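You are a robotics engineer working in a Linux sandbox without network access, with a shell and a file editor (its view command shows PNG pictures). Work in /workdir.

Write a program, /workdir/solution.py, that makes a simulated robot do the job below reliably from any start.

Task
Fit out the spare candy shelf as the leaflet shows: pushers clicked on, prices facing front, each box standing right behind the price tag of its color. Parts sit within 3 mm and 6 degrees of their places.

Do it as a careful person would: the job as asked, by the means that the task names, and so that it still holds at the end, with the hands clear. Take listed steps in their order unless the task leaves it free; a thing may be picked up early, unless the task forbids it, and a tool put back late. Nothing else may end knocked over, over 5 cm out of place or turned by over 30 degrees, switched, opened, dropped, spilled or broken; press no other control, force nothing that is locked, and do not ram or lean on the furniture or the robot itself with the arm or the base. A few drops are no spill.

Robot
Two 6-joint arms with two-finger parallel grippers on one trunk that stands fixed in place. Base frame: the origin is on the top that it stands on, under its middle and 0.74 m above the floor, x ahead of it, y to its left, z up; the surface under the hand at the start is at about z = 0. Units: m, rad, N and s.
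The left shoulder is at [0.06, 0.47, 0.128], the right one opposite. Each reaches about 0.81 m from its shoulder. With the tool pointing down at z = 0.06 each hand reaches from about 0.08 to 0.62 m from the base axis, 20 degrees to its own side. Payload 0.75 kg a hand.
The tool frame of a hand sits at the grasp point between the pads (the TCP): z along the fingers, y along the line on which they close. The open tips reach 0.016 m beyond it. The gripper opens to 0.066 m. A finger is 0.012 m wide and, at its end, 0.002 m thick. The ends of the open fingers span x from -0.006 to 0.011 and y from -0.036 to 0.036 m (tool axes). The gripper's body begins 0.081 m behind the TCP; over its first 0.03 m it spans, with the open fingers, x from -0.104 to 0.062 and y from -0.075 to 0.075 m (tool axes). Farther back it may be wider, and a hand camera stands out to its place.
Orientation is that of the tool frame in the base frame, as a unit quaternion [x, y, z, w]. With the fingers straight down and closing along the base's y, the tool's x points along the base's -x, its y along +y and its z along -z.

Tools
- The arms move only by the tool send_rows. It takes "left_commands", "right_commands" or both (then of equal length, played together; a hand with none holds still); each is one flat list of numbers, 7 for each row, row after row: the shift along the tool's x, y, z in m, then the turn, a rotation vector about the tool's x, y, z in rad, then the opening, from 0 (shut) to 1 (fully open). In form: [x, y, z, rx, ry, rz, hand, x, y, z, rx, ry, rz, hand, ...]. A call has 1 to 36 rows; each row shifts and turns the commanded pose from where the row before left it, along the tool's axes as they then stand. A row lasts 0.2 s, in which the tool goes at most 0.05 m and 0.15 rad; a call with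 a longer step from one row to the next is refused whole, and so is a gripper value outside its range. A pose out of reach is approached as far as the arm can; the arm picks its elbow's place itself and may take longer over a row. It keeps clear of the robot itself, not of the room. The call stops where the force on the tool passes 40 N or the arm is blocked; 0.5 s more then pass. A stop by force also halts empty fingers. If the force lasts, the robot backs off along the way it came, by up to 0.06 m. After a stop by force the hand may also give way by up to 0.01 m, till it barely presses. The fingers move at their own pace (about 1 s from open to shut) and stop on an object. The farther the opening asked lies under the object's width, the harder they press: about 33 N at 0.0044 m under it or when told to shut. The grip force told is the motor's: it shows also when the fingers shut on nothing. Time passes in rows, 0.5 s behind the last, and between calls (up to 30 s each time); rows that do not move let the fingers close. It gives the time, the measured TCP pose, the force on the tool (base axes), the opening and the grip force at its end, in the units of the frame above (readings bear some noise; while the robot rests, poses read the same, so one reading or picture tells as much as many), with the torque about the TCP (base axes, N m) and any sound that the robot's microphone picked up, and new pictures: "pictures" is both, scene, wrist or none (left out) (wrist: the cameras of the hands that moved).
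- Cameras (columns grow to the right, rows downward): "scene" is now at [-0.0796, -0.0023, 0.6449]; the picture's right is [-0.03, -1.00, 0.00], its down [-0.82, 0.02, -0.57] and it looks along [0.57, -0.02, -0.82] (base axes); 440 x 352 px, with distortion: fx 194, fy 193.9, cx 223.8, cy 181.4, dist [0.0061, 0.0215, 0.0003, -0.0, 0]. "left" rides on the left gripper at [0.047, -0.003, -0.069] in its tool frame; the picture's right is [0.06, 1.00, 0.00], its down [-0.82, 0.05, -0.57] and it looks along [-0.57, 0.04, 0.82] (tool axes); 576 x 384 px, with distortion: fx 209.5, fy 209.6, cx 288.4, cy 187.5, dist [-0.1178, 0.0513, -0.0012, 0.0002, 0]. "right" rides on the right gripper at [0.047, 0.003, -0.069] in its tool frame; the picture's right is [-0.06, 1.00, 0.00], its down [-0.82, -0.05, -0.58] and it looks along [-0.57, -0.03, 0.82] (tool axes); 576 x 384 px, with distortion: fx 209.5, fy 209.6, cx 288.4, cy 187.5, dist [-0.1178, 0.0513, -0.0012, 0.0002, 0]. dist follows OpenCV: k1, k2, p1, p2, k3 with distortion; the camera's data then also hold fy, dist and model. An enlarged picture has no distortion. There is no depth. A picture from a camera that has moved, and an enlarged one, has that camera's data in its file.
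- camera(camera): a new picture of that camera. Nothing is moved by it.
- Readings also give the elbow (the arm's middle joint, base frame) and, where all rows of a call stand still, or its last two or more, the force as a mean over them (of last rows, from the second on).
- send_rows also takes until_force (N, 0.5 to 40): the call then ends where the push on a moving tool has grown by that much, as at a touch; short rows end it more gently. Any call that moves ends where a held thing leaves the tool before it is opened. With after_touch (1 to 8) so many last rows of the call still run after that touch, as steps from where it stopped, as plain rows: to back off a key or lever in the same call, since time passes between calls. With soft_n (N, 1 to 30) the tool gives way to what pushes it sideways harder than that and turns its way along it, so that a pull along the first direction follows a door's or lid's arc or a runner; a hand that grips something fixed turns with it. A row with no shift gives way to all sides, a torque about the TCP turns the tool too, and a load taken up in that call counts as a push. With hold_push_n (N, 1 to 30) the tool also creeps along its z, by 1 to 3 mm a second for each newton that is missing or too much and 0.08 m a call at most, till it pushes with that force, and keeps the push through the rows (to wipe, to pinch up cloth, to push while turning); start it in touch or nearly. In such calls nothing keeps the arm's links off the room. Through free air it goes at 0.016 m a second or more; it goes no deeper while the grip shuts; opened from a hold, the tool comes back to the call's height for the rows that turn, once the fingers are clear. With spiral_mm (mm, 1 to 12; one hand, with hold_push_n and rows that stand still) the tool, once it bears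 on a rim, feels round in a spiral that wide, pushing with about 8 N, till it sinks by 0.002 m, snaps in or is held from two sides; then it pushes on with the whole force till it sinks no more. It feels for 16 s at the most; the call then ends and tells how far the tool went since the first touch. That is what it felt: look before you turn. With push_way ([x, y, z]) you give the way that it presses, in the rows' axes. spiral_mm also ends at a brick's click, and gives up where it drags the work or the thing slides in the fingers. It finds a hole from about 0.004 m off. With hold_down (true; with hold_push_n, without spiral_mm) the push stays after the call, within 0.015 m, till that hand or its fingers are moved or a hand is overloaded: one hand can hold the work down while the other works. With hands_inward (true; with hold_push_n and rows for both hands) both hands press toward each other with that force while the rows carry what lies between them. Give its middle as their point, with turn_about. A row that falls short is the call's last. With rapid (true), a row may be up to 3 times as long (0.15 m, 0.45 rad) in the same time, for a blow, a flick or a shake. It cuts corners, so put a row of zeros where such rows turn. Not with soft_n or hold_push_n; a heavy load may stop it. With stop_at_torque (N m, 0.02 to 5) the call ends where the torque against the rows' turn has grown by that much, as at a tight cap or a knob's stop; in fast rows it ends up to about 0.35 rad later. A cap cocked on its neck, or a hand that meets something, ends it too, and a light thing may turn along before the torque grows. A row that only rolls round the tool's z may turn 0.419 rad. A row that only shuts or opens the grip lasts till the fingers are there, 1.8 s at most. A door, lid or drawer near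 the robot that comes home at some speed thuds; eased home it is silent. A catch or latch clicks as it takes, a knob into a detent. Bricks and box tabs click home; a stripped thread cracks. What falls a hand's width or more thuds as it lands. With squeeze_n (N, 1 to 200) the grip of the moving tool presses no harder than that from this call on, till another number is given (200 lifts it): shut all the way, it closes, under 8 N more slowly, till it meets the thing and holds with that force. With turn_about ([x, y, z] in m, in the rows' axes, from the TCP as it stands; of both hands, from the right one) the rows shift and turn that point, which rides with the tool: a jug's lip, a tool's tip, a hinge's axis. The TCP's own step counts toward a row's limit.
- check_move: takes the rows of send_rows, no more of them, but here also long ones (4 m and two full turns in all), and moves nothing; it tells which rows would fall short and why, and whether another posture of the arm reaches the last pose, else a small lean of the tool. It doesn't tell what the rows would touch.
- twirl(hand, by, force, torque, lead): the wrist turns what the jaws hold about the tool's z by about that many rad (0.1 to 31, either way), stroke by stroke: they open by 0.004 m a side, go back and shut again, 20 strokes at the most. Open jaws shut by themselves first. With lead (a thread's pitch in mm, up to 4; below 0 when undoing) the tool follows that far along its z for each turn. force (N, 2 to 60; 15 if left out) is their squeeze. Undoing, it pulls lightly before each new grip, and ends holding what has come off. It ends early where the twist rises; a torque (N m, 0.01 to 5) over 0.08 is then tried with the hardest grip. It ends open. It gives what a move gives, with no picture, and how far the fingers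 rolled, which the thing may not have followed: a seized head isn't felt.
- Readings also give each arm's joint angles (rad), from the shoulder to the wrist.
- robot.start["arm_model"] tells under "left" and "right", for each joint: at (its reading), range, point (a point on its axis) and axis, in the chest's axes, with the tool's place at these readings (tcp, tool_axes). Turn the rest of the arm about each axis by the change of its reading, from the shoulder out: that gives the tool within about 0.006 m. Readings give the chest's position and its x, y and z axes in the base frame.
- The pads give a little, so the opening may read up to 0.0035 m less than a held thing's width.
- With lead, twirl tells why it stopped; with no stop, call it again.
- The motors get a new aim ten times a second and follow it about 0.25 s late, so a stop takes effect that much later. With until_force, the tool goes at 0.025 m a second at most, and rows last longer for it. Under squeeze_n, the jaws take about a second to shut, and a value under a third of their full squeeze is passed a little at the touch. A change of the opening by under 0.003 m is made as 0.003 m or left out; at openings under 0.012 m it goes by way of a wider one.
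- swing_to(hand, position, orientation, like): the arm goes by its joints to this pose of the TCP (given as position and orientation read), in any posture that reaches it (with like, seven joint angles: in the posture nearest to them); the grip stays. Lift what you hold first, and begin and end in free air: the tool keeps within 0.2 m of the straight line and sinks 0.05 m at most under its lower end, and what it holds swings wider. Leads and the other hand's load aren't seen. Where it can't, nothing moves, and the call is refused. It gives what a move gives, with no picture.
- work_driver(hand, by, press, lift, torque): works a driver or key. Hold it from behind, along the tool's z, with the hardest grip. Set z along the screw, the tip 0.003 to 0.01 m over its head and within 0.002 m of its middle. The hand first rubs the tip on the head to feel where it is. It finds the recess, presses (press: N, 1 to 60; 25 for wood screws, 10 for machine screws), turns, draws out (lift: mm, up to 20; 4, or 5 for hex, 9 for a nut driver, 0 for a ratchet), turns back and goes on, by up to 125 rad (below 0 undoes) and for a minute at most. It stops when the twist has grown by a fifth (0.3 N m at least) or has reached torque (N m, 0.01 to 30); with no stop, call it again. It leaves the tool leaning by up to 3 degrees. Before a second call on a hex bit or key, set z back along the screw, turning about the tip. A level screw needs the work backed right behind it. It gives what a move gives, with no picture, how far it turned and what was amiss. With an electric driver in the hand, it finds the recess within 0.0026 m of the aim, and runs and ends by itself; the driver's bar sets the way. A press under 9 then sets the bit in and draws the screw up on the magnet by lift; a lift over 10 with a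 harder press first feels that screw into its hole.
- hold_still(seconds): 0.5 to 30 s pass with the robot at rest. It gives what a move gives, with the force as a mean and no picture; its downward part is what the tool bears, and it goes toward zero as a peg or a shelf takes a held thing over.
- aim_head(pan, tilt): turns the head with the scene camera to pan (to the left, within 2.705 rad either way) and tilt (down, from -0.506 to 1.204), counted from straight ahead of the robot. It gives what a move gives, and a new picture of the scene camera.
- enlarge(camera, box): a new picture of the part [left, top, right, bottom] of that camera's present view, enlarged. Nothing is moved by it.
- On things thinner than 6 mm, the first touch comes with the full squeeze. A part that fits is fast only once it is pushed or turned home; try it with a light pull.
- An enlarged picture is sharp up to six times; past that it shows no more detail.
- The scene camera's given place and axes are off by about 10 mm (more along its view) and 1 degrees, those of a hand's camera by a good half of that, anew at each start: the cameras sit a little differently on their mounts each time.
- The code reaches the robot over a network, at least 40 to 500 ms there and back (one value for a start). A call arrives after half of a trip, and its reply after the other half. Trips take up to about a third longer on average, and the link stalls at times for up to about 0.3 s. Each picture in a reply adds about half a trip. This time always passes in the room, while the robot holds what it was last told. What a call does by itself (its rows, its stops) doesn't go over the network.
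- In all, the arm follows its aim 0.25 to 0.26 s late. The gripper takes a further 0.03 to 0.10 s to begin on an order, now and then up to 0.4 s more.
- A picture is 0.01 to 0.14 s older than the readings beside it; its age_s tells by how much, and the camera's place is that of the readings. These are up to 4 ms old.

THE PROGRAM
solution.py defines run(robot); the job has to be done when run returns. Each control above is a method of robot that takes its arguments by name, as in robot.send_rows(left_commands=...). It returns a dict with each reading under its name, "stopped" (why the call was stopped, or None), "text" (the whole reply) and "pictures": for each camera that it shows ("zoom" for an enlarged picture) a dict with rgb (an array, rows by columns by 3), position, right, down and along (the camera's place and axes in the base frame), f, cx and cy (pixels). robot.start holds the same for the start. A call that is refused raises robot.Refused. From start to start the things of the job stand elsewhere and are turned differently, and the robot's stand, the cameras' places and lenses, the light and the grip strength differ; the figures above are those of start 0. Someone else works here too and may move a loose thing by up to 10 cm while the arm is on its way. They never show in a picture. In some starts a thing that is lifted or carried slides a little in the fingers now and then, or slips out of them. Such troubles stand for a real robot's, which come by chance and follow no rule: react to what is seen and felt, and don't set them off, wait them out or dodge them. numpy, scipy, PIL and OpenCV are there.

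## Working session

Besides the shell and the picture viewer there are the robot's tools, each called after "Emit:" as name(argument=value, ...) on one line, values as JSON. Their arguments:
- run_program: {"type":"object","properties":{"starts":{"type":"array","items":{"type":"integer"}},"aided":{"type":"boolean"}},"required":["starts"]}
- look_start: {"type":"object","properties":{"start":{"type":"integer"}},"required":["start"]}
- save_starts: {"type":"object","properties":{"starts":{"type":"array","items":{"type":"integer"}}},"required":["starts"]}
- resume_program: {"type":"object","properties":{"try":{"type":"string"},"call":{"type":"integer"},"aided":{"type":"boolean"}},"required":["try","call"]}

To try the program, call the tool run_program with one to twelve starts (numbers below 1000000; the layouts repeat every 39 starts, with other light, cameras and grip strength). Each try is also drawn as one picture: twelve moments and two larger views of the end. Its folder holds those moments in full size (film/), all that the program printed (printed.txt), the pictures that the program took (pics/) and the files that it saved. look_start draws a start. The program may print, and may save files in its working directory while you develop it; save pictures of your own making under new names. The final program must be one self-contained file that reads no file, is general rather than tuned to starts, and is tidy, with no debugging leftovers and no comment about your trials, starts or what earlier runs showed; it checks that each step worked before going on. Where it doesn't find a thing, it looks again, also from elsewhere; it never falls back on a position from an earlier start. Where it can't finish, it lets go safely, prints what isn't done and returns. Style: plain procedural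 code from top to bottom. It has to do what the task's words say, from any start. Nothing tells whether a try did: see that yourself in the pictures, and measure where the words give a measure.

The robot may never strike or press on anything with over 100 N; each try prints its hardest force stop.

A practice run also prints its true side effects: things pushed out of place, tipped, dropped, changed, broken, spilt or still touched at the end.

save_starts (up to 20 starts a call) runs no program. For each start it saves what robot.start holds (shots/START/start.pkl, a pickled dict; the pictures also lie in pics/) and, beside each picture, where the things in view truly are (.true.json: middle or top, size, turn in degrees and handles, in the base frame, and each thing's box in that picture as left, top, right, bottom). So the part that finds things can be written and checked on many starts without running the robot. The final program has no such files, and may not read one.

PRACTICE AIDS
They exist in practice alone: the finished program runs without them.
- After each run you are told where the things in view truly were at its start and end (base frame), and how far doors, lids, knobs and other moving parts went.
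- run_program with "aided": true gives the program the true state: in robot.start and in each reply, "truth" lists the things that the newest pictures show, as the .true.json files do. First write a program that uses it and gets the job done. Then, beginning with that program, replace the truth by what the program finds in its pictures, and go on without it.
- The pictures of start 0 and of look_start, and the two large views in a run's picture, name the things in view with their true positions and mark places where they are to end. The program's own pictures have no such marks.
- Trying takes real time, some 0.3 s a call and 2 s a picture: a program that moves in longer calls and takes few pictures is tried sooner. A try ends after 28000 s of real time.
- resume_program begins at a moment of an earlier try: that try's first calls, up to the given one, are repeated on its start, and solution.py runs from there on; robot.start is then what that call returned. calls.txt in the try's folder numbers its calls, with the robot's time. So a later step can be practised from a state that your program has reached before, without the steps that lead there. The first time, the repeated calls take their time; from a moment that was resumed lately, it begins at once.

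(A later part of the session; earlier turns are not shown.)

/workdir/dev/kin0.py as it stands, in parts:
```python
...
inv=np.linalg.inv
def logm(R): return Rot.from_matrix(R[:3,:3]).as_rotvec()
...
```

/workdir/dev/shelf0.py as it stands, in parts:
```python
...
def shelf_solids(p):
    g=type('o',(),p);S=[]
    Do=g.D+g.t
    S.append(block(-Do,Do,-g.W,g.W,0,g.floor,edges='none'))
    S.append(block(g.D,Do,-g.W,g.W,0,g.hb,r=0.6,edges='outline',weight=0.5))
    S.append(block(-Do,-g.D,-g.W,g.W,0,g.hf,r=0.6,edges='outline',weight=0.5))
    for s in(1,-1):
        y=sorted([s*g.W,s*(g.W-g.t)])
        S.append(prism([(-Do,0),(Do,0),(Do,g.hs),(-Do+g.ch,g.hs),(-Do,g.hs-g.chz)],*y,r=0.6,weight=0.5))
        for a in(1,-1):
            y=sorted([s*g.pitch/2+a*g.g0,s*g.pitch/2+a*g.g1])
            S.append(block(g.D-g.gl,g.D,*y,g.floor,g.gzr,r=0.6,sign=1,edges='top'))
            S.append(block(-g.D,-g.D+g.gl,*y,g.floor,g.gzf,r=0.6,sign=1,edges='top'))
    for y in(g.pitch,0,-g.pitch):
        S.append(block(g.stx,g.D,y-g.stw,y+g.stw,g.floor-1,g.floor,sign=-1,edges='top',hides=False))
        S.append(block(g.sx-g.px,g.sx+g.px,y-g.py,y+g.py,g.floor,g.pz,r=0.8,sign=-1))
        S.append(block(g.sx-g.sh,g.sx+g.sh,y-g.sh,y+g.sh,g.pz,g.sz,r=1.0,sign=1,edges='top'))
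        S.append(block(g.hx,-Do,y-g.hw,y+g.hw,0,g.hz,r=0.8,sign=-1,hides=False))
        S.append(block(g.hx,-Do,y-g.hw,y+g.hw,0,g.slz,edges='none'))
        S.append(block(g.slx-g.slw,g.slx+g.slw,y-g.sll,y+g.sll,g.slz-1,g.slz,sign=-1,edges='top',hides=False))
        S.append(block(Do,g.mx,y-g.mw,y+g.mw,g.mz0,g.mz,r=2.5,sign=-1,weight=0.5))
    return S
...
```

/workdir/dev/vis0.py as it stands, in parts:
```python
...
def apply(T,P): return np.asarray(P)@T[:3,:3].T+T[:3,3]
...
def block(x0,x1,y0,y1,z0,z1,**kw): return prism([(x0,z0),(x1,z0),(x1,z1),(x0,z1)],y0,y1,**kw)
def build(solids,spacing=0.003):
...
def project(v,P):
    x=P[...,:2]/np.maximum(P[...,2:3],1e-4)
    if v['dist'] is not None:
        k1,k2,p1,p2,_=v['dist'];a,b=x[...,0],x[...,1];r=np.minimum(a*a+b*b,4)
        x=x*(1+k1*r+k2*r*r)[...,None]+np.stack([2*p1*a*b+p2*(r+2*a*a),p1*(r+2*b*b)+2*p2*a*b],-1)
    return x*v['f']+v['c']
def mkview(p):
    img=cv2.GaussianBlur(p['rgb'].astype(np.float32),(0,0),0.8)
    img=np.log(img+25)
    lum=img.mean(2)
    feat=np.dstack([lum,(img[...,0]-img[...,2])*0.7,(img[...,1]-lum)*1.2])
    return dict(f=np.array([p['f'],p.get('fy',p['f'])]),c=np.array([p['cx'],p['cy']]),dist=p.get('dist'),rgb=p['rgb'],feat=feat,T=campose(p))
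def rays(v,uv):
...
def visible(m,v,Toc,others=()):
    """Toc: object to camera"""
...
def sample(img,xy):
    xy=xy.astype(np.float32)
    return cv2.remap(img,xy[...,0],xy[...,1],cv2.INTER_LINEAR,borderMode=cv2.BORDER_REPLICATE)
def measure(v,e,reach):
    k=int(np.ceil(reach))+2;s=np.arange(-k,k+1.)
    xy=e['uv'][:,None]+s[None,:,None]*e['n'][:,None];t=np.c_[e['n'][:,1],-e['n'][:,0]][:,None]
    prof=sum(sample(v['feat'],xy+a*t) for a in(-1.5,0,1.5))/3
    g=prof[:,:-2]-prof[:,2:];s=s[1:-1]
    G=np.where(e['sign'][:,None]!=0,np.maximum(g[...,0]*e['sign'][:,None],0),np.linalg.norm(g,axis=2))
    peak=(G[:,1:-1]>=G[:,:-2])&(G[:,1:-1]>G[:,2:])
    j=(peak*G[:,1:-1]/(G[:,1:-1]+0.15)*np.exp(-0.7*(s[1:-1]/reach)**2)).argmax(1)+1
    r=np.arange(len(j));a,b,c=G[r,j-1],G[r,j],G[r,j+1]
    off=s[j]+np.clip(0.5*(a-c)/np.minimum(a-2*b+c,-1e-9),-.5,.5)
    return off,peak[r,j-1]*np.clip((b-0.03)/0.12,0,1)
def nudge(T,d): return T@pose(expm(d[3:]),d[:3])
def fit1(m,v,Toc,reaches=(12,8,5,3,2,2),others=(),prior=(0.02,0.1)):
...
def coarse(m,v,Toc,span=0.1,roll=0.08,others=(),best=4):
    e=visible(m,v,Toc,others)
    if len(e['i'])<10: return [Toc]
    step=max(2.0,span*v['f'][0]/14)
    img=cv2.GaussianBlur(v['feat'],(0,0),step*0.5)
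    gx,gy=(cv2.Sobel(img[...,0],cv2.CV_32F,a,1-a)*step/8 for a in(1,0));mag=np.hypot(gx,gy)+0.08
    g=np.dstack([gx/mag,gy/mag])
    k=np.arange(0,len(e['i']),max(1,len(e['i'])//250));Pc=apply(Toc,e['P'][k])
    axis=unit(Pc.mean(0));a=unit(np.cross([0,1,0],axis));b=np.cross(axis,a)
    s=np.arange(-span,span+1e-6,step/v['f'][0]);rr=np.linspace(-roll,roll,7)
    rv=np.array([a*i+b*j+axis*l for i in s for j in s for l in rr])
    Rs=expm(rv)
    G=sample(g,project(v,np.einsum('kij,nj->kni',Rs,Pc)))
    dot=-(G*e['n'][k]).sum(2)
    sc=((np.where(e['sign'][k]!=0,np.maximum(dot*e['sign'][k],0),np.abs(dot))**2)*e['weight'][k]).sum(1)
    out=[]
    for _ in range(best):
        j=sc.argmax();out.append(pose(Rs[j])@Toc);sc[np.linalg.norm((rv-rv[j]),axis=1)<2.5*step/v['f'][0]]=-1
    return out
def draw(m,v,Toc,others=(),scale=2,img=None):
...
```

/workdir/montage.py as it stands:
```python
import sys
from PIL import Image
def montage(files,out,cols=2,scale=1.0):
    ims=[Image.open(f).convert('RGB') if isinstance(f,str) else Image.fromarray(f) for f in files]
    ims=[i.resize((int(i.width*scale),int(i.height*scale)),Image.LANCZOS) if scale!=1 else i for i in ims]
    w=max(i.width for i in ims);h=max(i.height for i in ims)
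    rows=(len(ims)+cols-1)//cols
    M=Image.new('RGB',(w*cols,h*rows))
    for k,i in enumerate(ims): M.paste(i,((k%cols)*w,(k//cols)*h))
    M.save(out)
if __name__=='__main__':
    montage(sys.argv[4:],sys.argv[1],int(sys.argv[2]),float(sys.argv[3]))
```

View /workdir/m1.png

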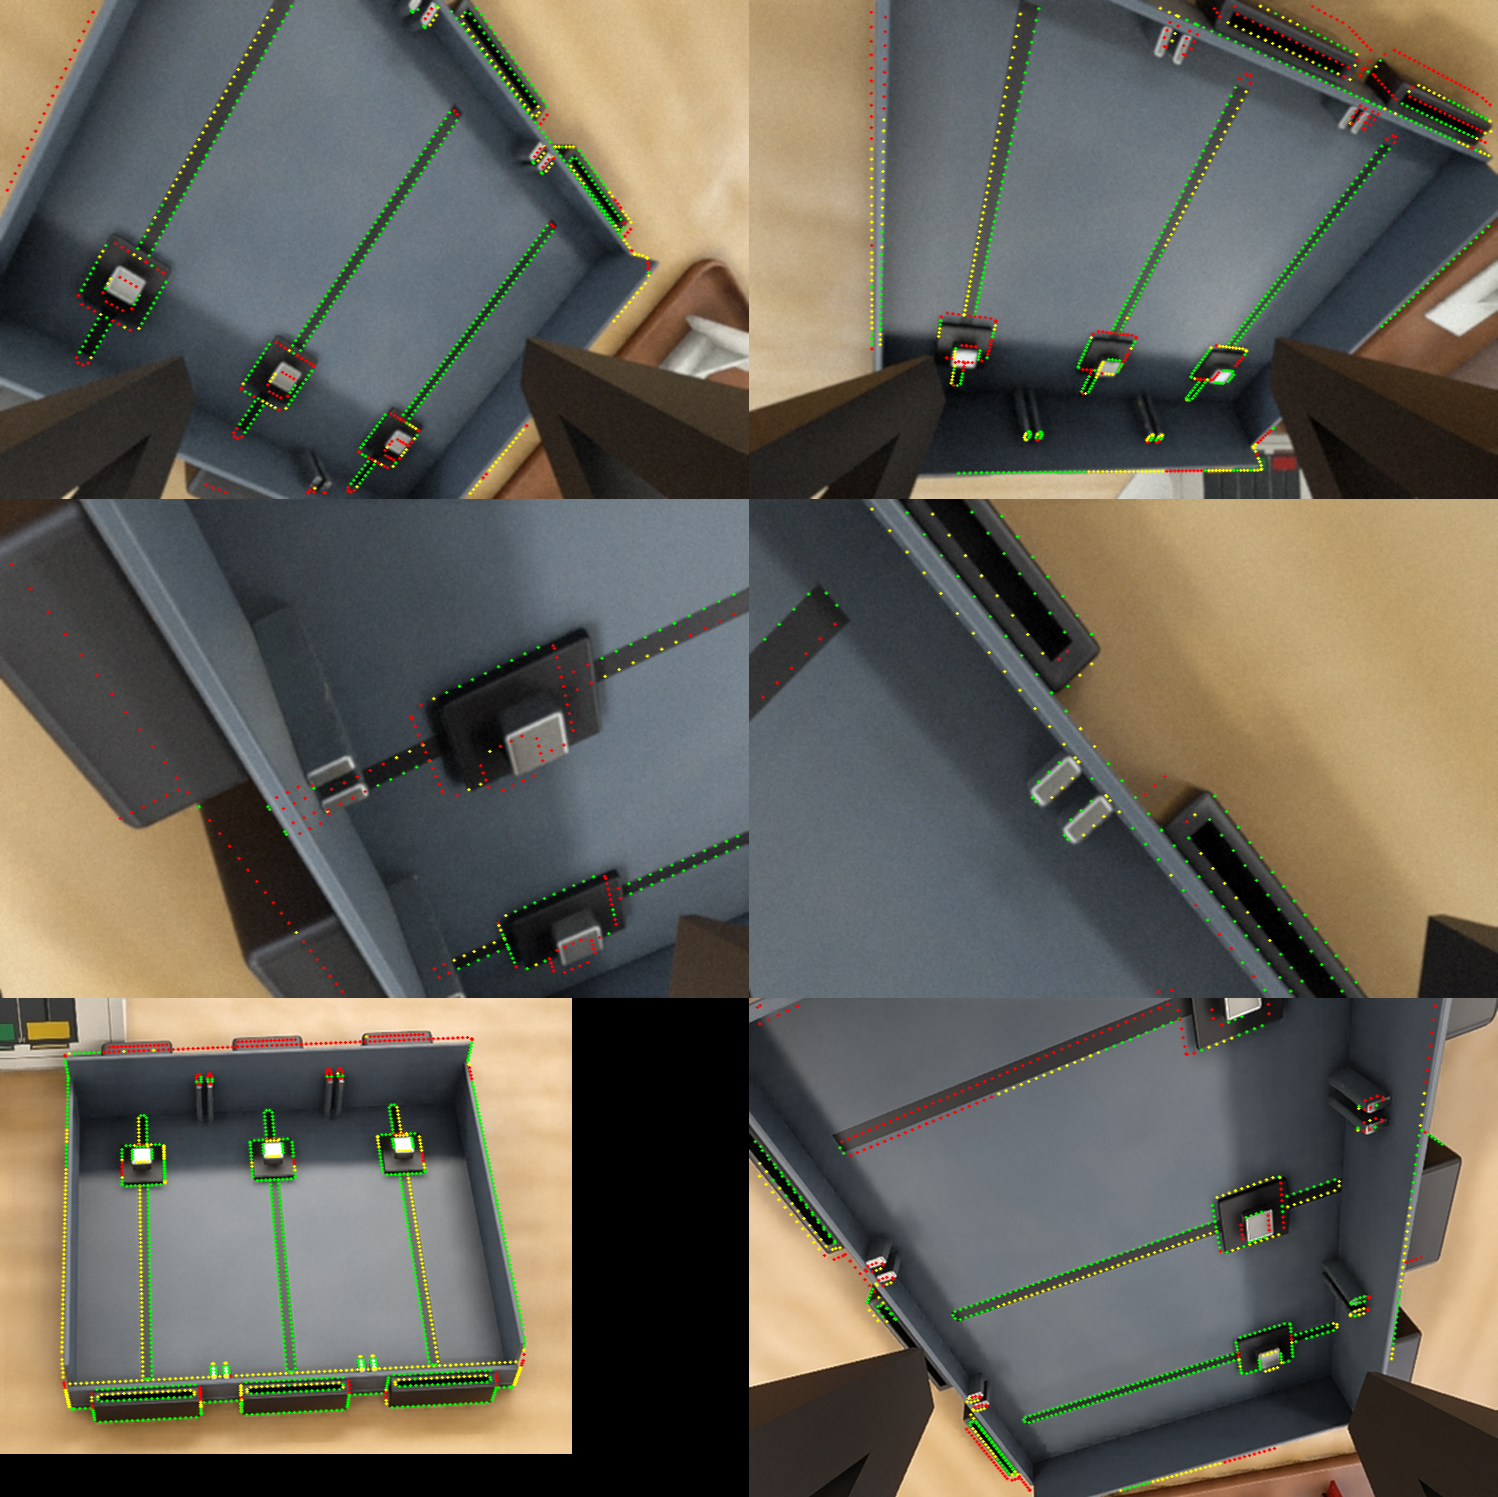

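```bash
cd /workdir; cat > dev/ba.py <<'E'
def bundle(solids_fn,p,free,groups,reaches,spacing=0.003,verbose=True,psig=3.0):
    """groups: list of dict(T=obj->cam, views=[v..], others=[..])"""
    p=dict(p)
    for reach in reaches:
        m=build(solids_fn(p),spacing);ms=[]
        for k in free:
            q=dict(p);q[k]+=1e-3;mk=build(solids_fn(q),spacing)
            if len(mk['P'])!=len(m['P']): q[k]-=2e-3;mk=build(solids_fn(q),spacing);ms.append(-(mk['P']-m['P'])/1e-3)
            else: ms.append((mk['P']-m['P'])/1e-3)
        dP=np.array(ms);n=len(free);N=n+6*len(groups)
        data=[]
        for gi,g in enumerate(groups):
            for v in g['views']:
                e=visible(m,v,g['T'],g['others'])
                if len(e['i'])<5: continue
                rr=max(2,reach*min(2.5,v['f'][0]/400)) if reach>2 else 2
                off,q=measure(v,e,rr);goal=e['uv']+off[:,None]*e['n']
                res=lambda T,P:((project(v,apply(T,P))-goal)*e['n']).sum(1)
                r=res(g['T'],e['P']);J=np.zeros((len(r),N))
                for j in range(n): J[:,j]=(res(g['T'],e['P']+dP[j][e['i']]*1e-3)-r)/1e-3
                for j,d in enumerate(np.eye(6)): J[:,n+6*gi+j]=(res(nudge(g['T'],d*1e-6),e['P'])-r)/1e-6
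                data.append((J,r,q*e['weight'],np.full(len(r),rr)))
        J,r,w0,rr=(np.concatenate(a) for a in zip(*data))
        x=np.zeros(N)
        for it in range(4):
            w=w0/(1+((r+J@x)/(0.45*rr))**2)**2/(0.5*rr)**2
            H=J.T@(J*w[:,None])+np.diag(np.r_[np.full(n,psig**-2.),np.tile(np.repeat([0.01,0.05],3)**-2.,len(groups))])
            x=-np.linalg.solve(H,J.T@(w*r))
        for j,k in enumerate(free): p[k]+=x[j]
        for gi,g in enumerate(groups): g['T']=nudge(g['T'],x[n+6*gi:n+6*gi+6])
        if verbose: print(reach,'score %.3f'%((w0*np.exp(-(r/1.0)**2)).sum()/len(r)),'rms %.2f'%np.sqrt((w*r*r).sum()/w.sum()))
    sd=np.sqrt(np.diag(inv(H)))
    print(', '.join('%s=%.2f(%.2f)'%(k,p[k],sd[j]) for j,k in enumerate(free)))
    return p
E
cat > /tmp/t2.py <<'E'
import sys; sys.path.insert(0,'/workdir')
from montage import montage
for f in('kin0','vis0','shelf0','ba'): exec(open(f'dev/{f}.py').read())
O=pickle.load(open('ba.pkl','rb'))
G=[dict(T=O[i][2],views=[mkview(O[i][1]),mkview(O[i+1][1])],others=O[i][3]) for i in range(0,len(O),2)]
G[11]['T']=O[23][2]
free=[k for k in SP if k not in('W','t','mz0')]
p=bundle(shelf_solids,SP,free,G,[10,10,8,8,8,6,6,6,5,5,4,4,3,3,2,2])
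m=build(shelf_solids(p))
pickle.dump((p,[g['T'] for g in G]),open('ba2.pkl','wb'))
ims=[draw(m,g['views'][1],g['T'],g['others'],scale=1.3) for g in G]
montage([ims[i] for i in(0,2,5,7,11,12)],'m1.png',2)
E
time python3 /tmp/t2.py
```

```text
10 score 0.354 rms 1.48
10 score 0.424 rms 1.03
8 score 0.453 rms 0.79
8 score 0.462 rms 0.73
8 score 0.481 rms 0.69
6 score 0.488 rms 0.57
6 score 0.496 rms 0.56
6 score 0.493 rms 0.57
5 score 0.486 rms 0.54
5 score 0.495 rms 0.52
4 score 0.496 rms 0.46
4 score 0.501 rms 0.46
3 score 0.503 rms 0.44
3 score 0.512 rms 0.44
2 score 0.517 rms 0.42
2 score 0.529 rms 0.39
D=99.99(0.06), floor=5.01(0.09), hs=41.98(0.12), hb=57.34(0.15), hf=22.17(0.11), sx=60.03(0.05), sh=6.57(0.04), sz=15.71(0.11), px=14.89(0.04), py=12.85(0.04), pz=8.64(0.13), stw=2.86(0.01), stx=-87.97(0.10), g0=1.55(0.04), g1=5.29(0.05), gl=8.07(0.06), gzr=39.55(0.13), gzf=21.84(0.09), hx=-111.39(0.07), hw=28.68(0.06), hz=22.01(0.09), slx=-107.45(0.06), slw=1.71(0.02), sll=25.19(0.08), slz=20.19(0.08), mx=125.81(0.18), mw=22.19(0.12), mz=47.12(0.22), ch=5.39(0.38), chz=37.02(2.72), pitch=80.89(0.02)
real	0m21.414s
user	0m23.683s
sys	0m0.212s
```

View /workdir/m1.png

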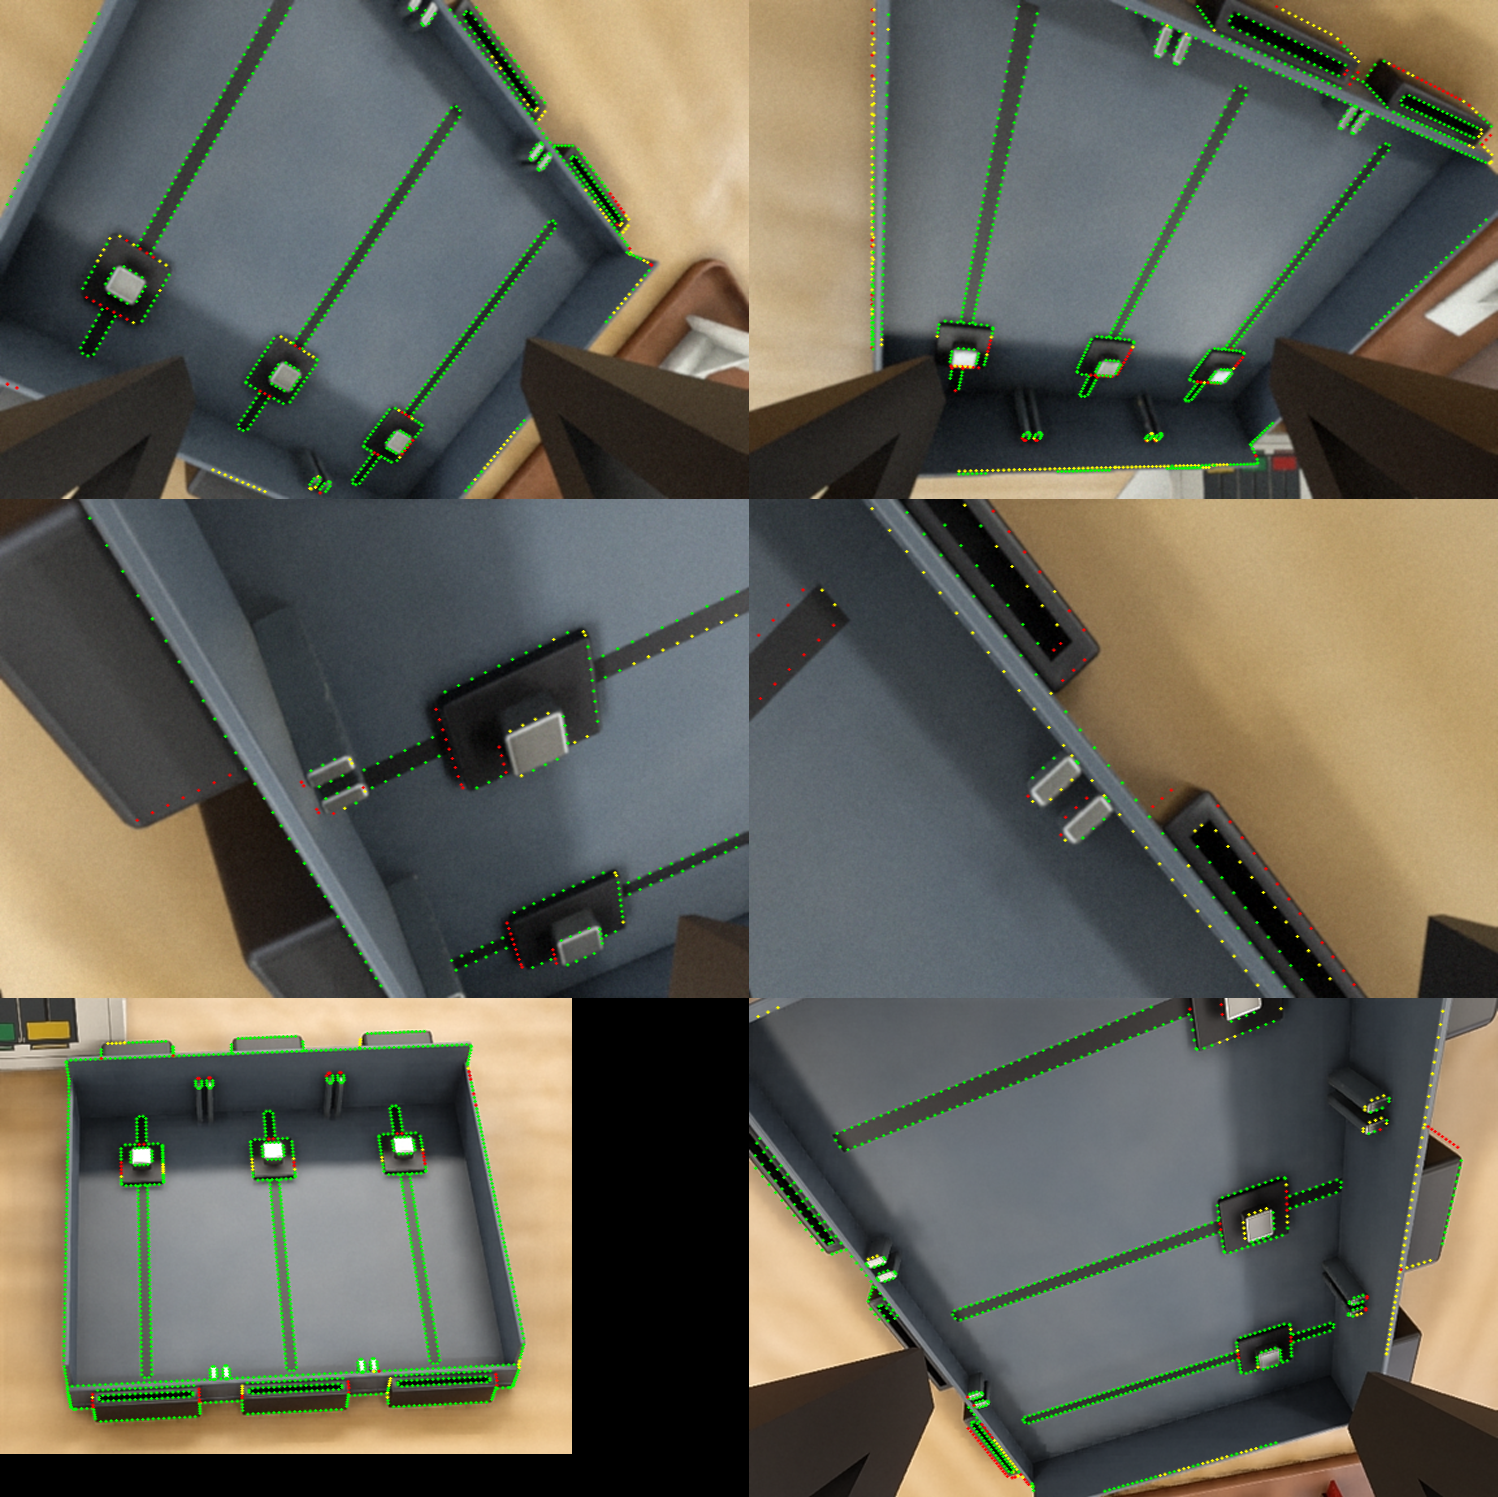

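```bash
cd /workdir; python3 - <<'E'
s=open('dev/vis0.py').read()
s=s.replace("""    img=np.log(img+25)
    lum=img.mean(2)
""","""    lum=img.mean(2)
""")
s=s.replace("""    g=prof[:,:-2]-prof[:,2:];s=s[1:-1]
""","""    g=prof[:,:-2]-prof[:,2:];s=s[1:-1];level=prof[:,2:-2,0]+40
""")
s=s.replace("""    j=(peak*G[:,1:-1]/(G[:,1:-1]+0.15)*np.exp""","""    j=(peak*G[:,1:-1]/(G[:,1:-1]+0.15*level)*np.exp""")
s=s.replace("np.clip((b-0.03)/0.12,0,1)","np.clip((b/level[r,j-1]-0.025)/0.1,0,1)")
s=s.replace("img=cv2.GaussianBlur(v['feat'],(0,0),step*0.5)","img=cv2.GaussianBlur(np.log(v['feat'][...,:1]+25),(0,0),step*0.5)[...,None]")
open('dev/vis0.py','w').write(s)
s=open('dev/shelf0.py').read()
s=s.replace("g.W,0,g.floor","g.W,g.z0,g.floor").replace("g.W,0,g.hb","g.W,g.z0,g.hb").replace("g.W,0,g.hf","g.W,g.z0,g.hf")
s=s.replace("[(-Do,0),(Do,0),(Do,g.hs),(-Do+g.ch,g.hs),(-Do,g.hs-g.chz)]","[(-Do,g.z0),(Do,g.z0),(Do,g.hs),(-Do+g.ch,g.hs),(-Do,g.hf)]")
s=s.replace("y+g.hw,0,g.hz","y+g.hw,g.hz0,g.hz").replace("y+g.hw,0,g.slz","y+g.hw,g.hz0,g.slz")
s=s.replace("block(g.D,Do,","block(g.D,g.D+g.tb,").replace("block(-Do,-g.D,","block(-g.D-g.tf,-g.D,")
open('dev/shelf0.py','w').write(s)
E
cat > /tmp/t2.py <<'E'
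import sys; sys.path.insert(0,'/workdir')
from montage import montage
for f in('kin0','vis0','shelf0','ba'): exec(open(f'dev/{f}.py').read())
O=pickle.load(open('ba.pkl','rb'));p,Ts=pickle.load(open('ba2.pkl','rb'))
G=[dict(T=Ts[i//2],views=[mkview(O[i][1]),mkview(O[i+1][1])],others=O[i][3]) for i in range(0,len(O),2)]
p.update(z0=0,hz0=0,ch=12,tb=3,tf=3,pitch=81,hb=59,floor=5);p.pop('chz')
free=[k for k in p if k not in('pitch','floor','t','tb','tf')]
p=bundle(shelf_solids,p,free,G,[8,8,6,6,6,5,5,4,4,4,3,3,3,2,2,2,2])
m=build(shelf_solids(p))
pickle.dump((p,[g['T'] for g in G]),open('ba3.pkl','wb'))
ims=[draw(m,g['views'][1],g['T'],g['others'],scale=1.3) for g in G]
montage([ims[i] for i in(1,3,6,7,10,13)],'m1.png',2)
for g,o in zip(G,O[::2]):
    a=[fit1(m,v,g['T'],(3,2,2,2),g['others']) for v in g['views']]
    d=a[0][0]@inv(a[1][0]); print(o[0],'%.2f %.2f'%(a[0][1],a[1][1]),d[:3,3]*1000,np.degrees(logm(d)))
E
time python3 /tmp/t2.py
```

```text
8 score 0.510 rms 0.77
8 score 0.498 rms 0.66
6 score 0.501 rms 0.57
6 score 0.508 rms 0.55
6 score 0.507 rms 0.57
5 score 0.508 rms 0.51
5 score 0.513 rms 0.50
4 score 0.518 rms 0.44
4 score 0.521 rms 0.45
4 score 0.523 rms 0.44
3 score 0.525 rms 0.43
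3 score 0.534 rms 0.42
3 score 0.535 rms 0.42
2 score 0.538 rms 0.41
2 score 0.548 rms 0.37
2 score 0.549 rms 0.37
2 score 0.549 rms 0.37
D=100.12(0.05), hs=42.73(0.09), hb=60.04(0.11), hf=21.88(0.09), sx=60.12(0.05), sh=6.16(0.03), sz=15.83(0.06), px=15.07(0.04), py=13.02(0.04), pz=8.63(0.09), stw=2.97(0.01), stx=-88.15(0.09), g0=1.74(0.04), g1=5.09(0.04), gl=7.96(0.05), gzr=39.53(0.09), gzf=21.78(0.06), hx=-111.31(0.07), hw=28.99(0.07), hz=22.02(0.09), slx=-107.66(0.06), slw=1.88(0.01), sll=25.50(0.08), slz=20.16(0.07), mx=125.80(0.19), mw=22.64(0.14), mz=47.63(0.25), mz0=8.88(0.62), ch=5.12(0.42), W=123.15(0.04), z0=0.62(0.13), hz0=-0.59(0.10)
right 0.80 0.85 [-0.738  -0.3145  0.6956] [ 0.0294 -0.0402  0.0062]
right 0.74 0.82 [-1.7787  0.0304  1.3139] [0.128  0.2391 0.1036]
right 0.77 0.80 [-0.8265  0.0172  0.635 ] [0.2022 0.007  0.1332]
right 0.42 0.41 [ 1.0425 -3.7967  0.0543] [-0.5748 -0.2405 -0.3892]
right 0.74 0.59 [-0.5335  0.7731  0.3077] [ 0.3295 -0.0226  0.0623]
right 0.69 0.72 [ 0.6753  1.3951 -0.2003] [ 0.4761 -0.3802 -0.0734]
right 0.79 0.57 [1.2711 2.3291 0.681 ] [ 0.9056 -0.5342 -0.0028]
right 0.77 0.54 [ 2.9735 -7.9762  0.0063] [-2.885  -0.9546 -0.5952]
right 0.66 0.80 [-0.9595  0.8195 -0.7822] [0.2633 0.2531 0.1736]
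right 0.71 0.71 [-1.0765  0.9436 -0.4548] [0.3208 0.2101 0.1754]
right 0.66 0.80 [0.3756 0.4729 0.3058] [ 0.2584 -0.2809 -0.0181]
scene 0.60 0.86 [0.4868 0.219  6.7279] [ 0.0411 -0.1395 -0.0524]
left 0.83 0.86 [-0.9438  0.5576  0.6223] [0.2953 0.0891 0.0647]
left 0.80 0.83 [0.7881 0.7884 0.4716] [ 0.3499 -0.2843 -0.1785]
real	0m24.868s
user	0m27.359s
sys	0m0.176s
```

View /workdir/m1.png

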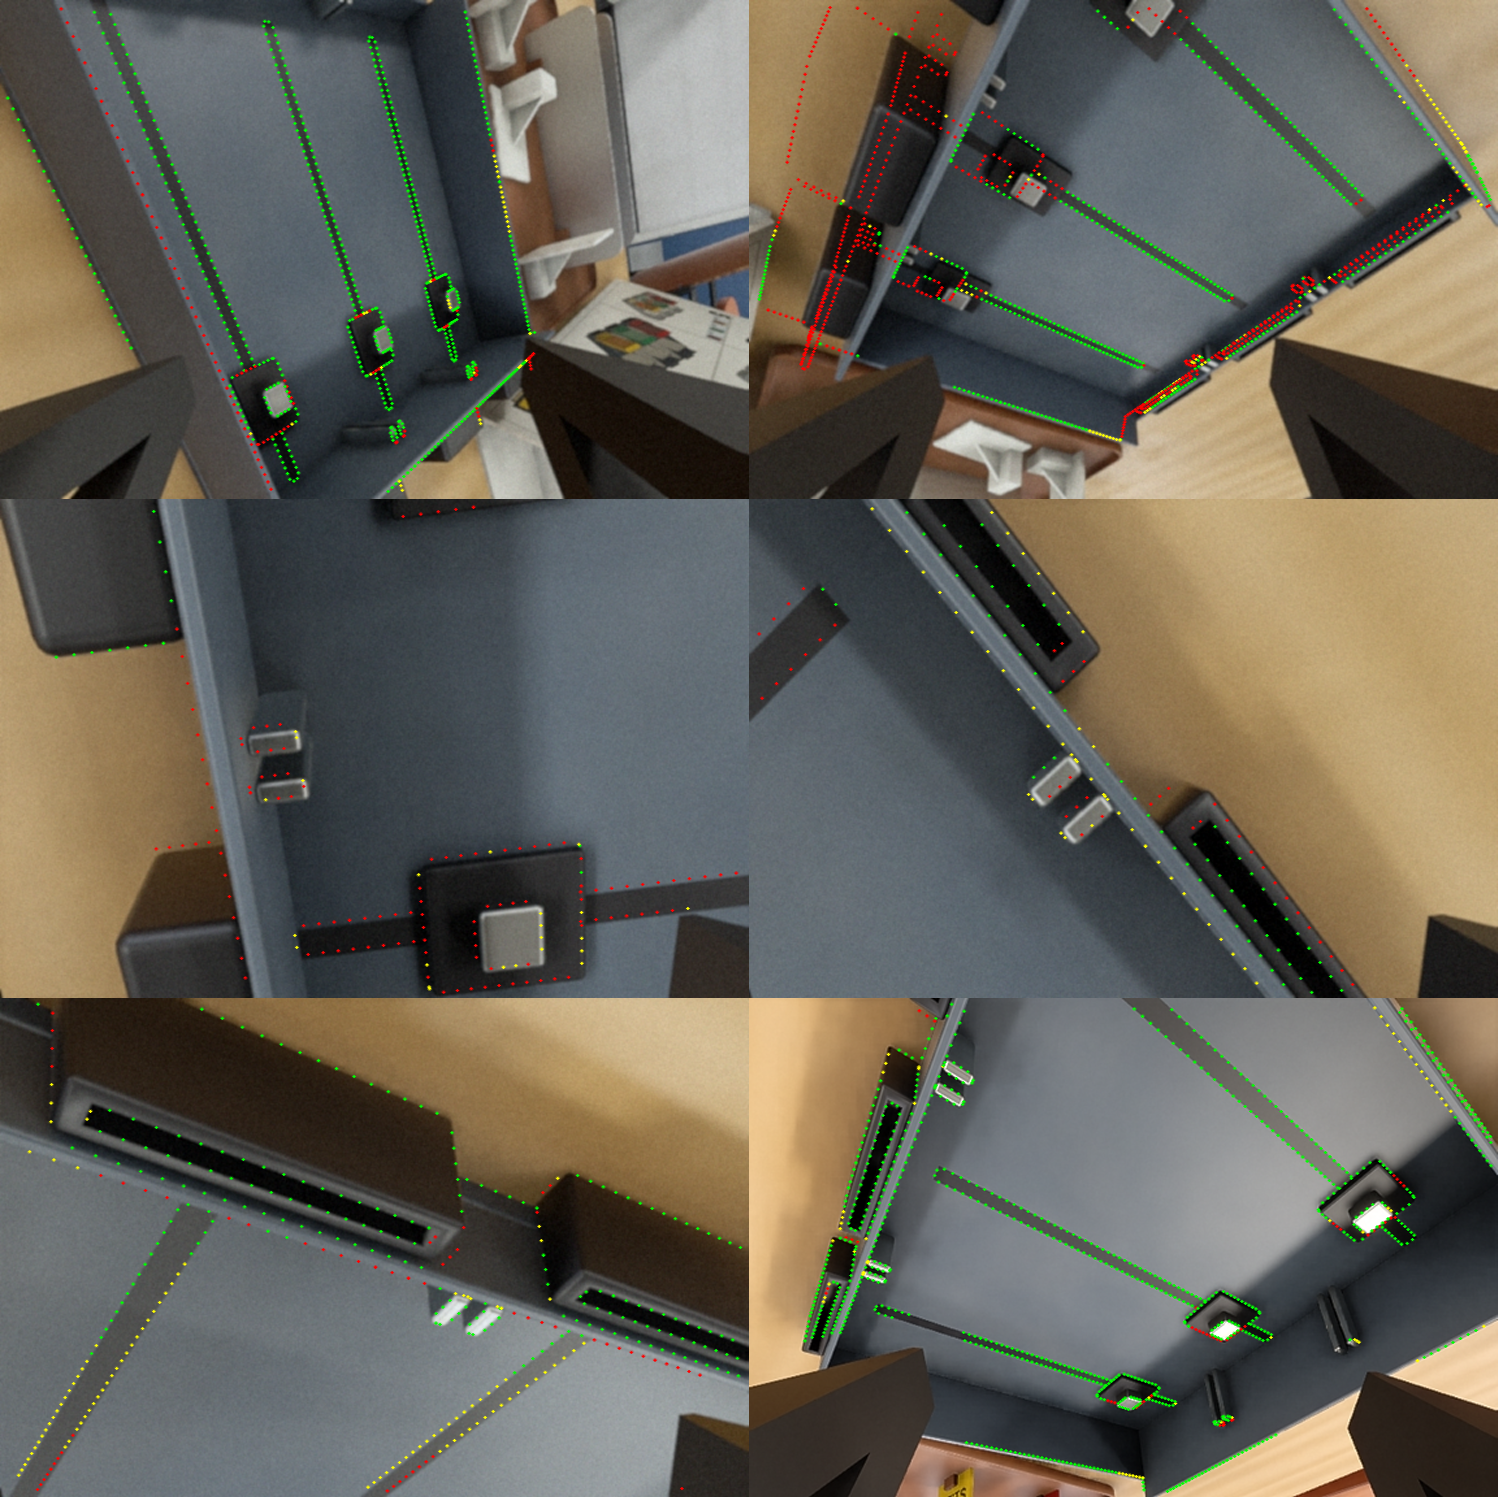

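```bash
cd /workdir; cat > /tmp/t3.py <<'E'
import sys; sys.path.insert(0,'/workdir')
for f in('kin0','vis0'): exec(open(f'dev/{f}.py').read())
for run in('006','005'):
  L=pickle.load(open(f'runs/{run}_start0/log.pkl','rb'))
  P=[list(e[-1]['pictures'].values())[0] for e in L if e[0]!='move']
  for a,b in zip(P,P[1:]):
    if 'dist' not in a or 'dist' in b: continue
    va,vb=mkview(a),mkview(b);h,w=b['rgb'].shape[:2]
    g=np.stack(np.meshgrid(np.arange(w),np.arange(h)),-1).astype(float)
    X=np.dstack([(g-vb['c'])/vb['f'],np.ones((h,w))])
    A=sample(va['feat'],project(va,X))[...,0];z=vb['f'][0]/va['f'][0]
    B=cv2.GaussianBlur(vb['feat'][...,0],(0,0),z*0.9)
    W=np.eye(2,3,dtype=np.float32)
    try: cc,W=cv2.findTransformECC(B.copy(),A.copy(),W,cv2.MOTION_AFFINE,(3,100,1e-6),None,1)
    except Exception as e: print('fail');continue
    c=np.array([w/2,h/2,1]);print(run,a['rgb'].shape,'z %.1f cc %.3f'%(z,cc),'shift(full px)',(W@c-c[:2])/z,'scale',W[0,0],W[1,1],'moved',(np.array(b['position'])-a['position'])*1000,np.degrees(logm(inv(va['T'])@vb['T'])))
E
python3 /tmp/t3.py
```

```text
006 (384, 576, 3) z 1.9 cc 0.991 shift(full px) [-0.5706 -0.3505] scale 1.0010978 0.9994396 moved [0. 0. 0.] [0. 0. 0.]
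006 (384, 576, 3) z 1.9 cc 0.992 shift(full px) [-0.4853 -0.4947] scale 0.99885327 0.9996903 moved [0. 0. 0.] [-0. -0. -0.]
006 (384, 576, 3) z 1.9 cc 0.992 shift(full px) [-0.5796 -0.3128] scale 1.0006589 0.9976936 moved [0. 0. 0.] [ 0. -0.  0.]
006 (384, 576, 3) z 1.9 cc 0.990 shift(full px) [-0.6047 -0.405 ] scale 1.000727 0.9993326 moved [0. 0. 0.] [-0. -0. -0.]
006 (384, 576, 3) z 3.8 cc 0.956 shift(full px) [-0.6152 -0.2206] scale 1.0007371 0.9943336 moved [0. 0. 0.] [-0.      0.0011 -0.0039]
006 (384, 576, 3) z 3.8 cc 0.987 shift(full px) [-0.8829 -0.4283] scale 0.9946921 0.99720633 moved [0. 0. 0.] [ 0.  0. -0.]
006 (384, 576, 3) z 3.8 cc 0.982 shift(full px) [-0.9338 -0.7396] scale 0.9997483 1.0005985 moved [0. 0. 0.] [-0. -0. -0.]
006 (384, 576, 3) z 3.8 cc 0.993 shift(full px) [-0.7086 -0.719 ] scale 1.0022416 1.0136235 moved [0. 0. 0.] [-0.  0.  0.]
006 (384, 576, 3) z 3.8 cc 0.991 shift(full px) [-0.7457 -0.5232] scale 1.0087911 1.0020683 moved [0. 0. 0.] [0. 0. 0.]
006 (384, 576, 3) z 3.8 cc 0.991 shift(full px) [-0.7293 -0.5563] scale 1.0059007 1.0016891 moved [0. 0. 0.] [ 0.0013  0.0015 -0.    ]
006 (384, 576, 3) z 3.8 cc 0.991 shift(full px) [-0.6709 -0.6567] scale 0.9992511 0.9896405 moved [0. 0. 0.] [-0.  0.  0.]
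006 (352, 440, 3) z 5.2 cc 0.985 shift(full px) [-0.2772 -0.4862] scale 0.9976405 0.9931575 moved [0. 0. 0.] [-0.  0. -0.]
006 (384, 576, 3) z 1.9 cc 0.993 shift(full px) [-0.5488 -0.3356] scale 1.0000823 1.0004121 moved [0. 0. 0.] [-0. -0.  0.]
006 (384, 576, 3) z 1.9 cc 0.990 shift(full px) [-0.4508 -0.2536] scale 1.0010586 0.9977858 moved [0. 0. 0.] [ 0. -0.  0.]
006 (384, 576, 3) z 3.8 cc 0.996 shift(full px) [-0.747  -0.6267] scale 1.0043125 1.0011578 moved [0. 0. 0.] [ 0. -0.  0.]
006 (384, 576, 3) z 3.8 cc 0.994 shift(full px) [-0.7628 -0.5691] scale 1.0073508 1.001105 moved [0. 0. 0.] [-0. -0. -0.]
006 (384, 576, 3) z 3.8 cc 0.997 shift(full px) [-0.6417 -0.5606] scale 1.0078988 1.0016075 moved [0. 0. 0.] [-0.0027  0.      0.0001]
006 (384, 576, 3) z 3.8 cc 0.993 shift(full px) [-0.3497 -0.4488] scale 1.0002989 1.0048732 moved [0. 0. 0.] [-0.     -0.0018  0.0022]
006 (384, 576, 3) z 3.8 cc 0.992 shift(full px) [-0.8016 -0.5133] scale 1.0072486 0.99632 moved [0. 0. 0.] [-0.0014 -0.0015  0.    ]
006 (384, 576, 3) z 3.8 cc 0.993 shift(full px) [-0.5878 -0.629 ] scale 0.99729955 1.0059017 moved [0. 0. 0.] [ 0. -0. -0.]
006 (384, 576, 3) z 3.8 cc 0.993 shift(full px) [-0.6195 -0.6689] scale 1.0001963 1.0024434 moved [0. 0. 0.] [0.002  0.0019 0.    ]
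006 (384, 576, 3) z 1.9 cc 0.982 shift(full px) [-0.6081 -0.5484] scale 1.0009145 1.0005977 moved [0. 0. 0.] [-0.  0.  0.]
005 (384, 576, 3) z 1.9 cc 0.991 shift(full px) [-0.4484 -0.3212] scale 1.0007769 0.99946964 moved [0. 0. 0.] [-0. -0.  0.]
005 (384, 576, 3) z 1.9 cc 0.991 shift(full px) [-0.5893 -0.5734] scale 1.0030279 1.0063957 moved [0. 0. 0.] [-0.0044 -0.0054 -0.0045]
005 (384, 576, 3) z 1.9 cc 0.996 shift(full px) [-0.2418 -0.4009] scale 1.0018512 1.0005579 moved [0. 0. 0.] [0. 0. 0.]
005 (384, 576, 3) z 1.9 cc 0.990 shift(full px) [-0.4603 -0.4712] scale 1.0009052 0.9989259 moved [0. 0. 0.] [-0. -0.  0.]
005 (384, 576, 3) z 1.9 cc 0.997 shift(full px) [-0.576  -0.1747] scale 1.0022151 0.99682915 moved [0. 0. 0.] [-0.  0.  0.]
005 (384, 576, 3) z 1.9 cc 0.990 shift(full px) [-0.5738 -0.436 ] scale 1.0005323 0.9977869 moved [0. 0. 0.] [-0. -0.  0.]
005 (384, 576, 3) z 1.9 cc 0.990 shift(full px) [-0.6628 -0.4528] scale 1.0002354 0.9999213 moved [0. 0. 0.] [ 0. -0.  0.]
005 (384, 576, 3) z 1.9 cc 0.992 shift(full px) [-0.5715 -0.4898] scale 1.001017 1.0007218 moved [0. 0. 0.] [ 0.  0. -0.]
005 (384, 576, 3) z 1.9 cc 0.992 shift(full px) [-0.536  -0.4383] scale 1.0017188 0.99880797 moved [0. 0. 0.] [ 0. -0.  0.]
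005 (384, 576, 3) z 1.9 cc 0.990 shift(full px) [-0.5559 -0.4726] scale 1.000778 0.99888664 moved [ 0.   0.  -0.1] [-0.0016  0.0023  0.002 ]
005 (384, 576, 3) z 1.9 cc 0.995 shift(full px) [-0.283  -0.5524] scale 1.0002807 1.000259 moved [ 0.   0.  -0.1] [ 0.0054 -0.0071 -0.0024]
```

```bash
cd /workdir; sed -i "s/c=np.array(\[p\['cx'\],p\['cy'\]\])/c=np.array([p['cx'],p['cy']])-0.5/" dev/vis0.py
cat > /tmp/t2.py <<'E'
import sys; sys.path.insert(0,'/workdir')
from montage import montage
for f in('kin0','vis0','shelf0','ba'): exec(open(f'dev/{f}.py').read())
O=pickle.load(open('ba.pkl','rb'));p,Ts=pickle.load(open('ba3.pkl','rb'))
G=[dict(T=Ts[i//2],views=[mkview(O[i][1]),mkview(O[i+1][1])],others=O[i][3]) for i in range(0,len(O),2)]
for i,g in enumerate(G):
    if i!=11: g['views'][0]['c']=g['views'][0]['c']-[0.33,0.2]
    else: g['views']=g['views'][1:]*2
m=build(shelf_solids(p));g=G[3];rng=np.random.default_rng(0)
c=[fit1(m,g['views'][0],nudge(g['T'],np.r_[rng.normal(0,0.012),0,0,0,0,0]),(6,4,3,2,2),g['others']) for k in range(12)]
g['T']=max(c,key=lambda a:a[1])[0];print([round(a[1],2) for a in c])
free=[k for k in p if k not in('pitch','floor','t','tb','tf')]
p=bundle(shelf_solids,p,free,G,[5,4,4,3,3,3,2,2,2,2])
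m=build(shelf_solids(p))
pickle.dump((p,[g['T'] for g in G]),open('ba4.pkl','wb'))
ims=[draw(m,g['views'][1],g['T'],g['others'],scale=1.3) for g in G]
montage([ims[i] for i in(4,3,6,7,10,9)],'m1.png',2)
for g,o in zip(G,O[::2]):
    a=[fit1(m,v,g['T'],(3,2,2,2),g['others']) for v in g['views']]
    d=a[0][0]@inv(a[1][0]); print(o[0],'%.2f %.2f'%(a[0][1],a[1][1]),d[:3,3]*1000,np.degrees(logm(d)))
E
time python3 /tmp/t2.py
```

```text
[0.42, 0.42, 0.4, 0.42, 0.54, 0.38, 0.32, 0.4, 0.54, 0.68, 0.54, 0.42]
5 score 0.489 rms 0.77
4 score 0.615 rms 0.38
4 score 0.615 rms 0.37
3 score 0.619 rms 0.35
3 score 0.619 rms 0.37
3 score 0.623 rms 0.37
2 score 0.631 rms 0.35
2 score 0.644 rms 0.31
2 score 0.646 rms 0.30
2 score 0.646 rms 0.30
D=99.96(0.05), hs=43.46(0.09), hb=59.64(0.09), hf=21.79(0.08), sx=59.94(0.04), sh=6.14(0.03), sz=15.79(0.06), px=15.01(0.04), py=12.99(0.03), pz=8.72(0.07), stw=2.99(0.01), stx=-88.07(0.08), g0=1.78(0.03), g1=5.05(0.04), gl=7.93(0.04), gzr=39.51(0.07), gzf=21.73(0.05), hx=-111.88(0.05), hw=28.83(0.04), hz=19.82(0.08), slx=-107.54(0.05), slw=1.87(0.01), sll=25.45(0.06), slz=20.10(0.06), mx=123.56(0.09), mw=21.78(0.08), mz=49.62(0.12), mz0=6.57(0.39), ch=4.84(0.38), W=123.02(0.03), z0=0.28(0.12), hz0=0.04(0.09)
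right 0.81 0.87 [-0.204  -0.7403  0.3635] [-0.1872  0.0034 -0.0409]
right 0.76 0.82 [ 0.1033 -0.5112  0.3027] [-0.1168  0.0024 -0.0486]
right 0.77 0.77 [-0.6942  0.3007  0.4835] [0.1204 0.1012 0.1635]
right 0.75 0.82 [ 0.1045 -1.2263  0.2813] [-0.1888  0.0298 -0.0595]
right 0.73 0.60 [-0.4723 -0.2925 -0.3277] [-0.1138  0.1463  0.0336]
right 0.74 0.75 [-0.2631  0.1545  0.2367] [0.0918 0.0243 0.0864]
right 0.82 0.76 [-0.5006 -0.5244  0.1594] [-0.0925  0.0597  0.0673]
right 0.74 0.65 [ 4.3142 -1.8381  3.4405] [-0.0309 -1.5713 -0.7627]
right 0.66 0.86 [-1.1265  2.1093 -1.0498] [0.4291 0.4296 0.2818]
right 0.78 0.90 [ 1.2397 -0.2181  1.0335] [ 0.1458 -0.3443 -0.2802]
right 0.63 0.74 [0.492  0.2978 0.3475] [ 0.0974 -0.1441 -0.0031]
scene 0.84 0.84 [ 0. -0.  0.] [-0.  0. -0.]
left 0.85 0.89 [-0.1084  0.2114  0.2273] [0.087  0.0554 0.0326]
left 0.82 0.85 [0.2172 0.2528 0.3649] [ 0.1203 -0.034  -0.0728]
real	0m16.111s
user	0m17.563s
sys	0m0.130s
```

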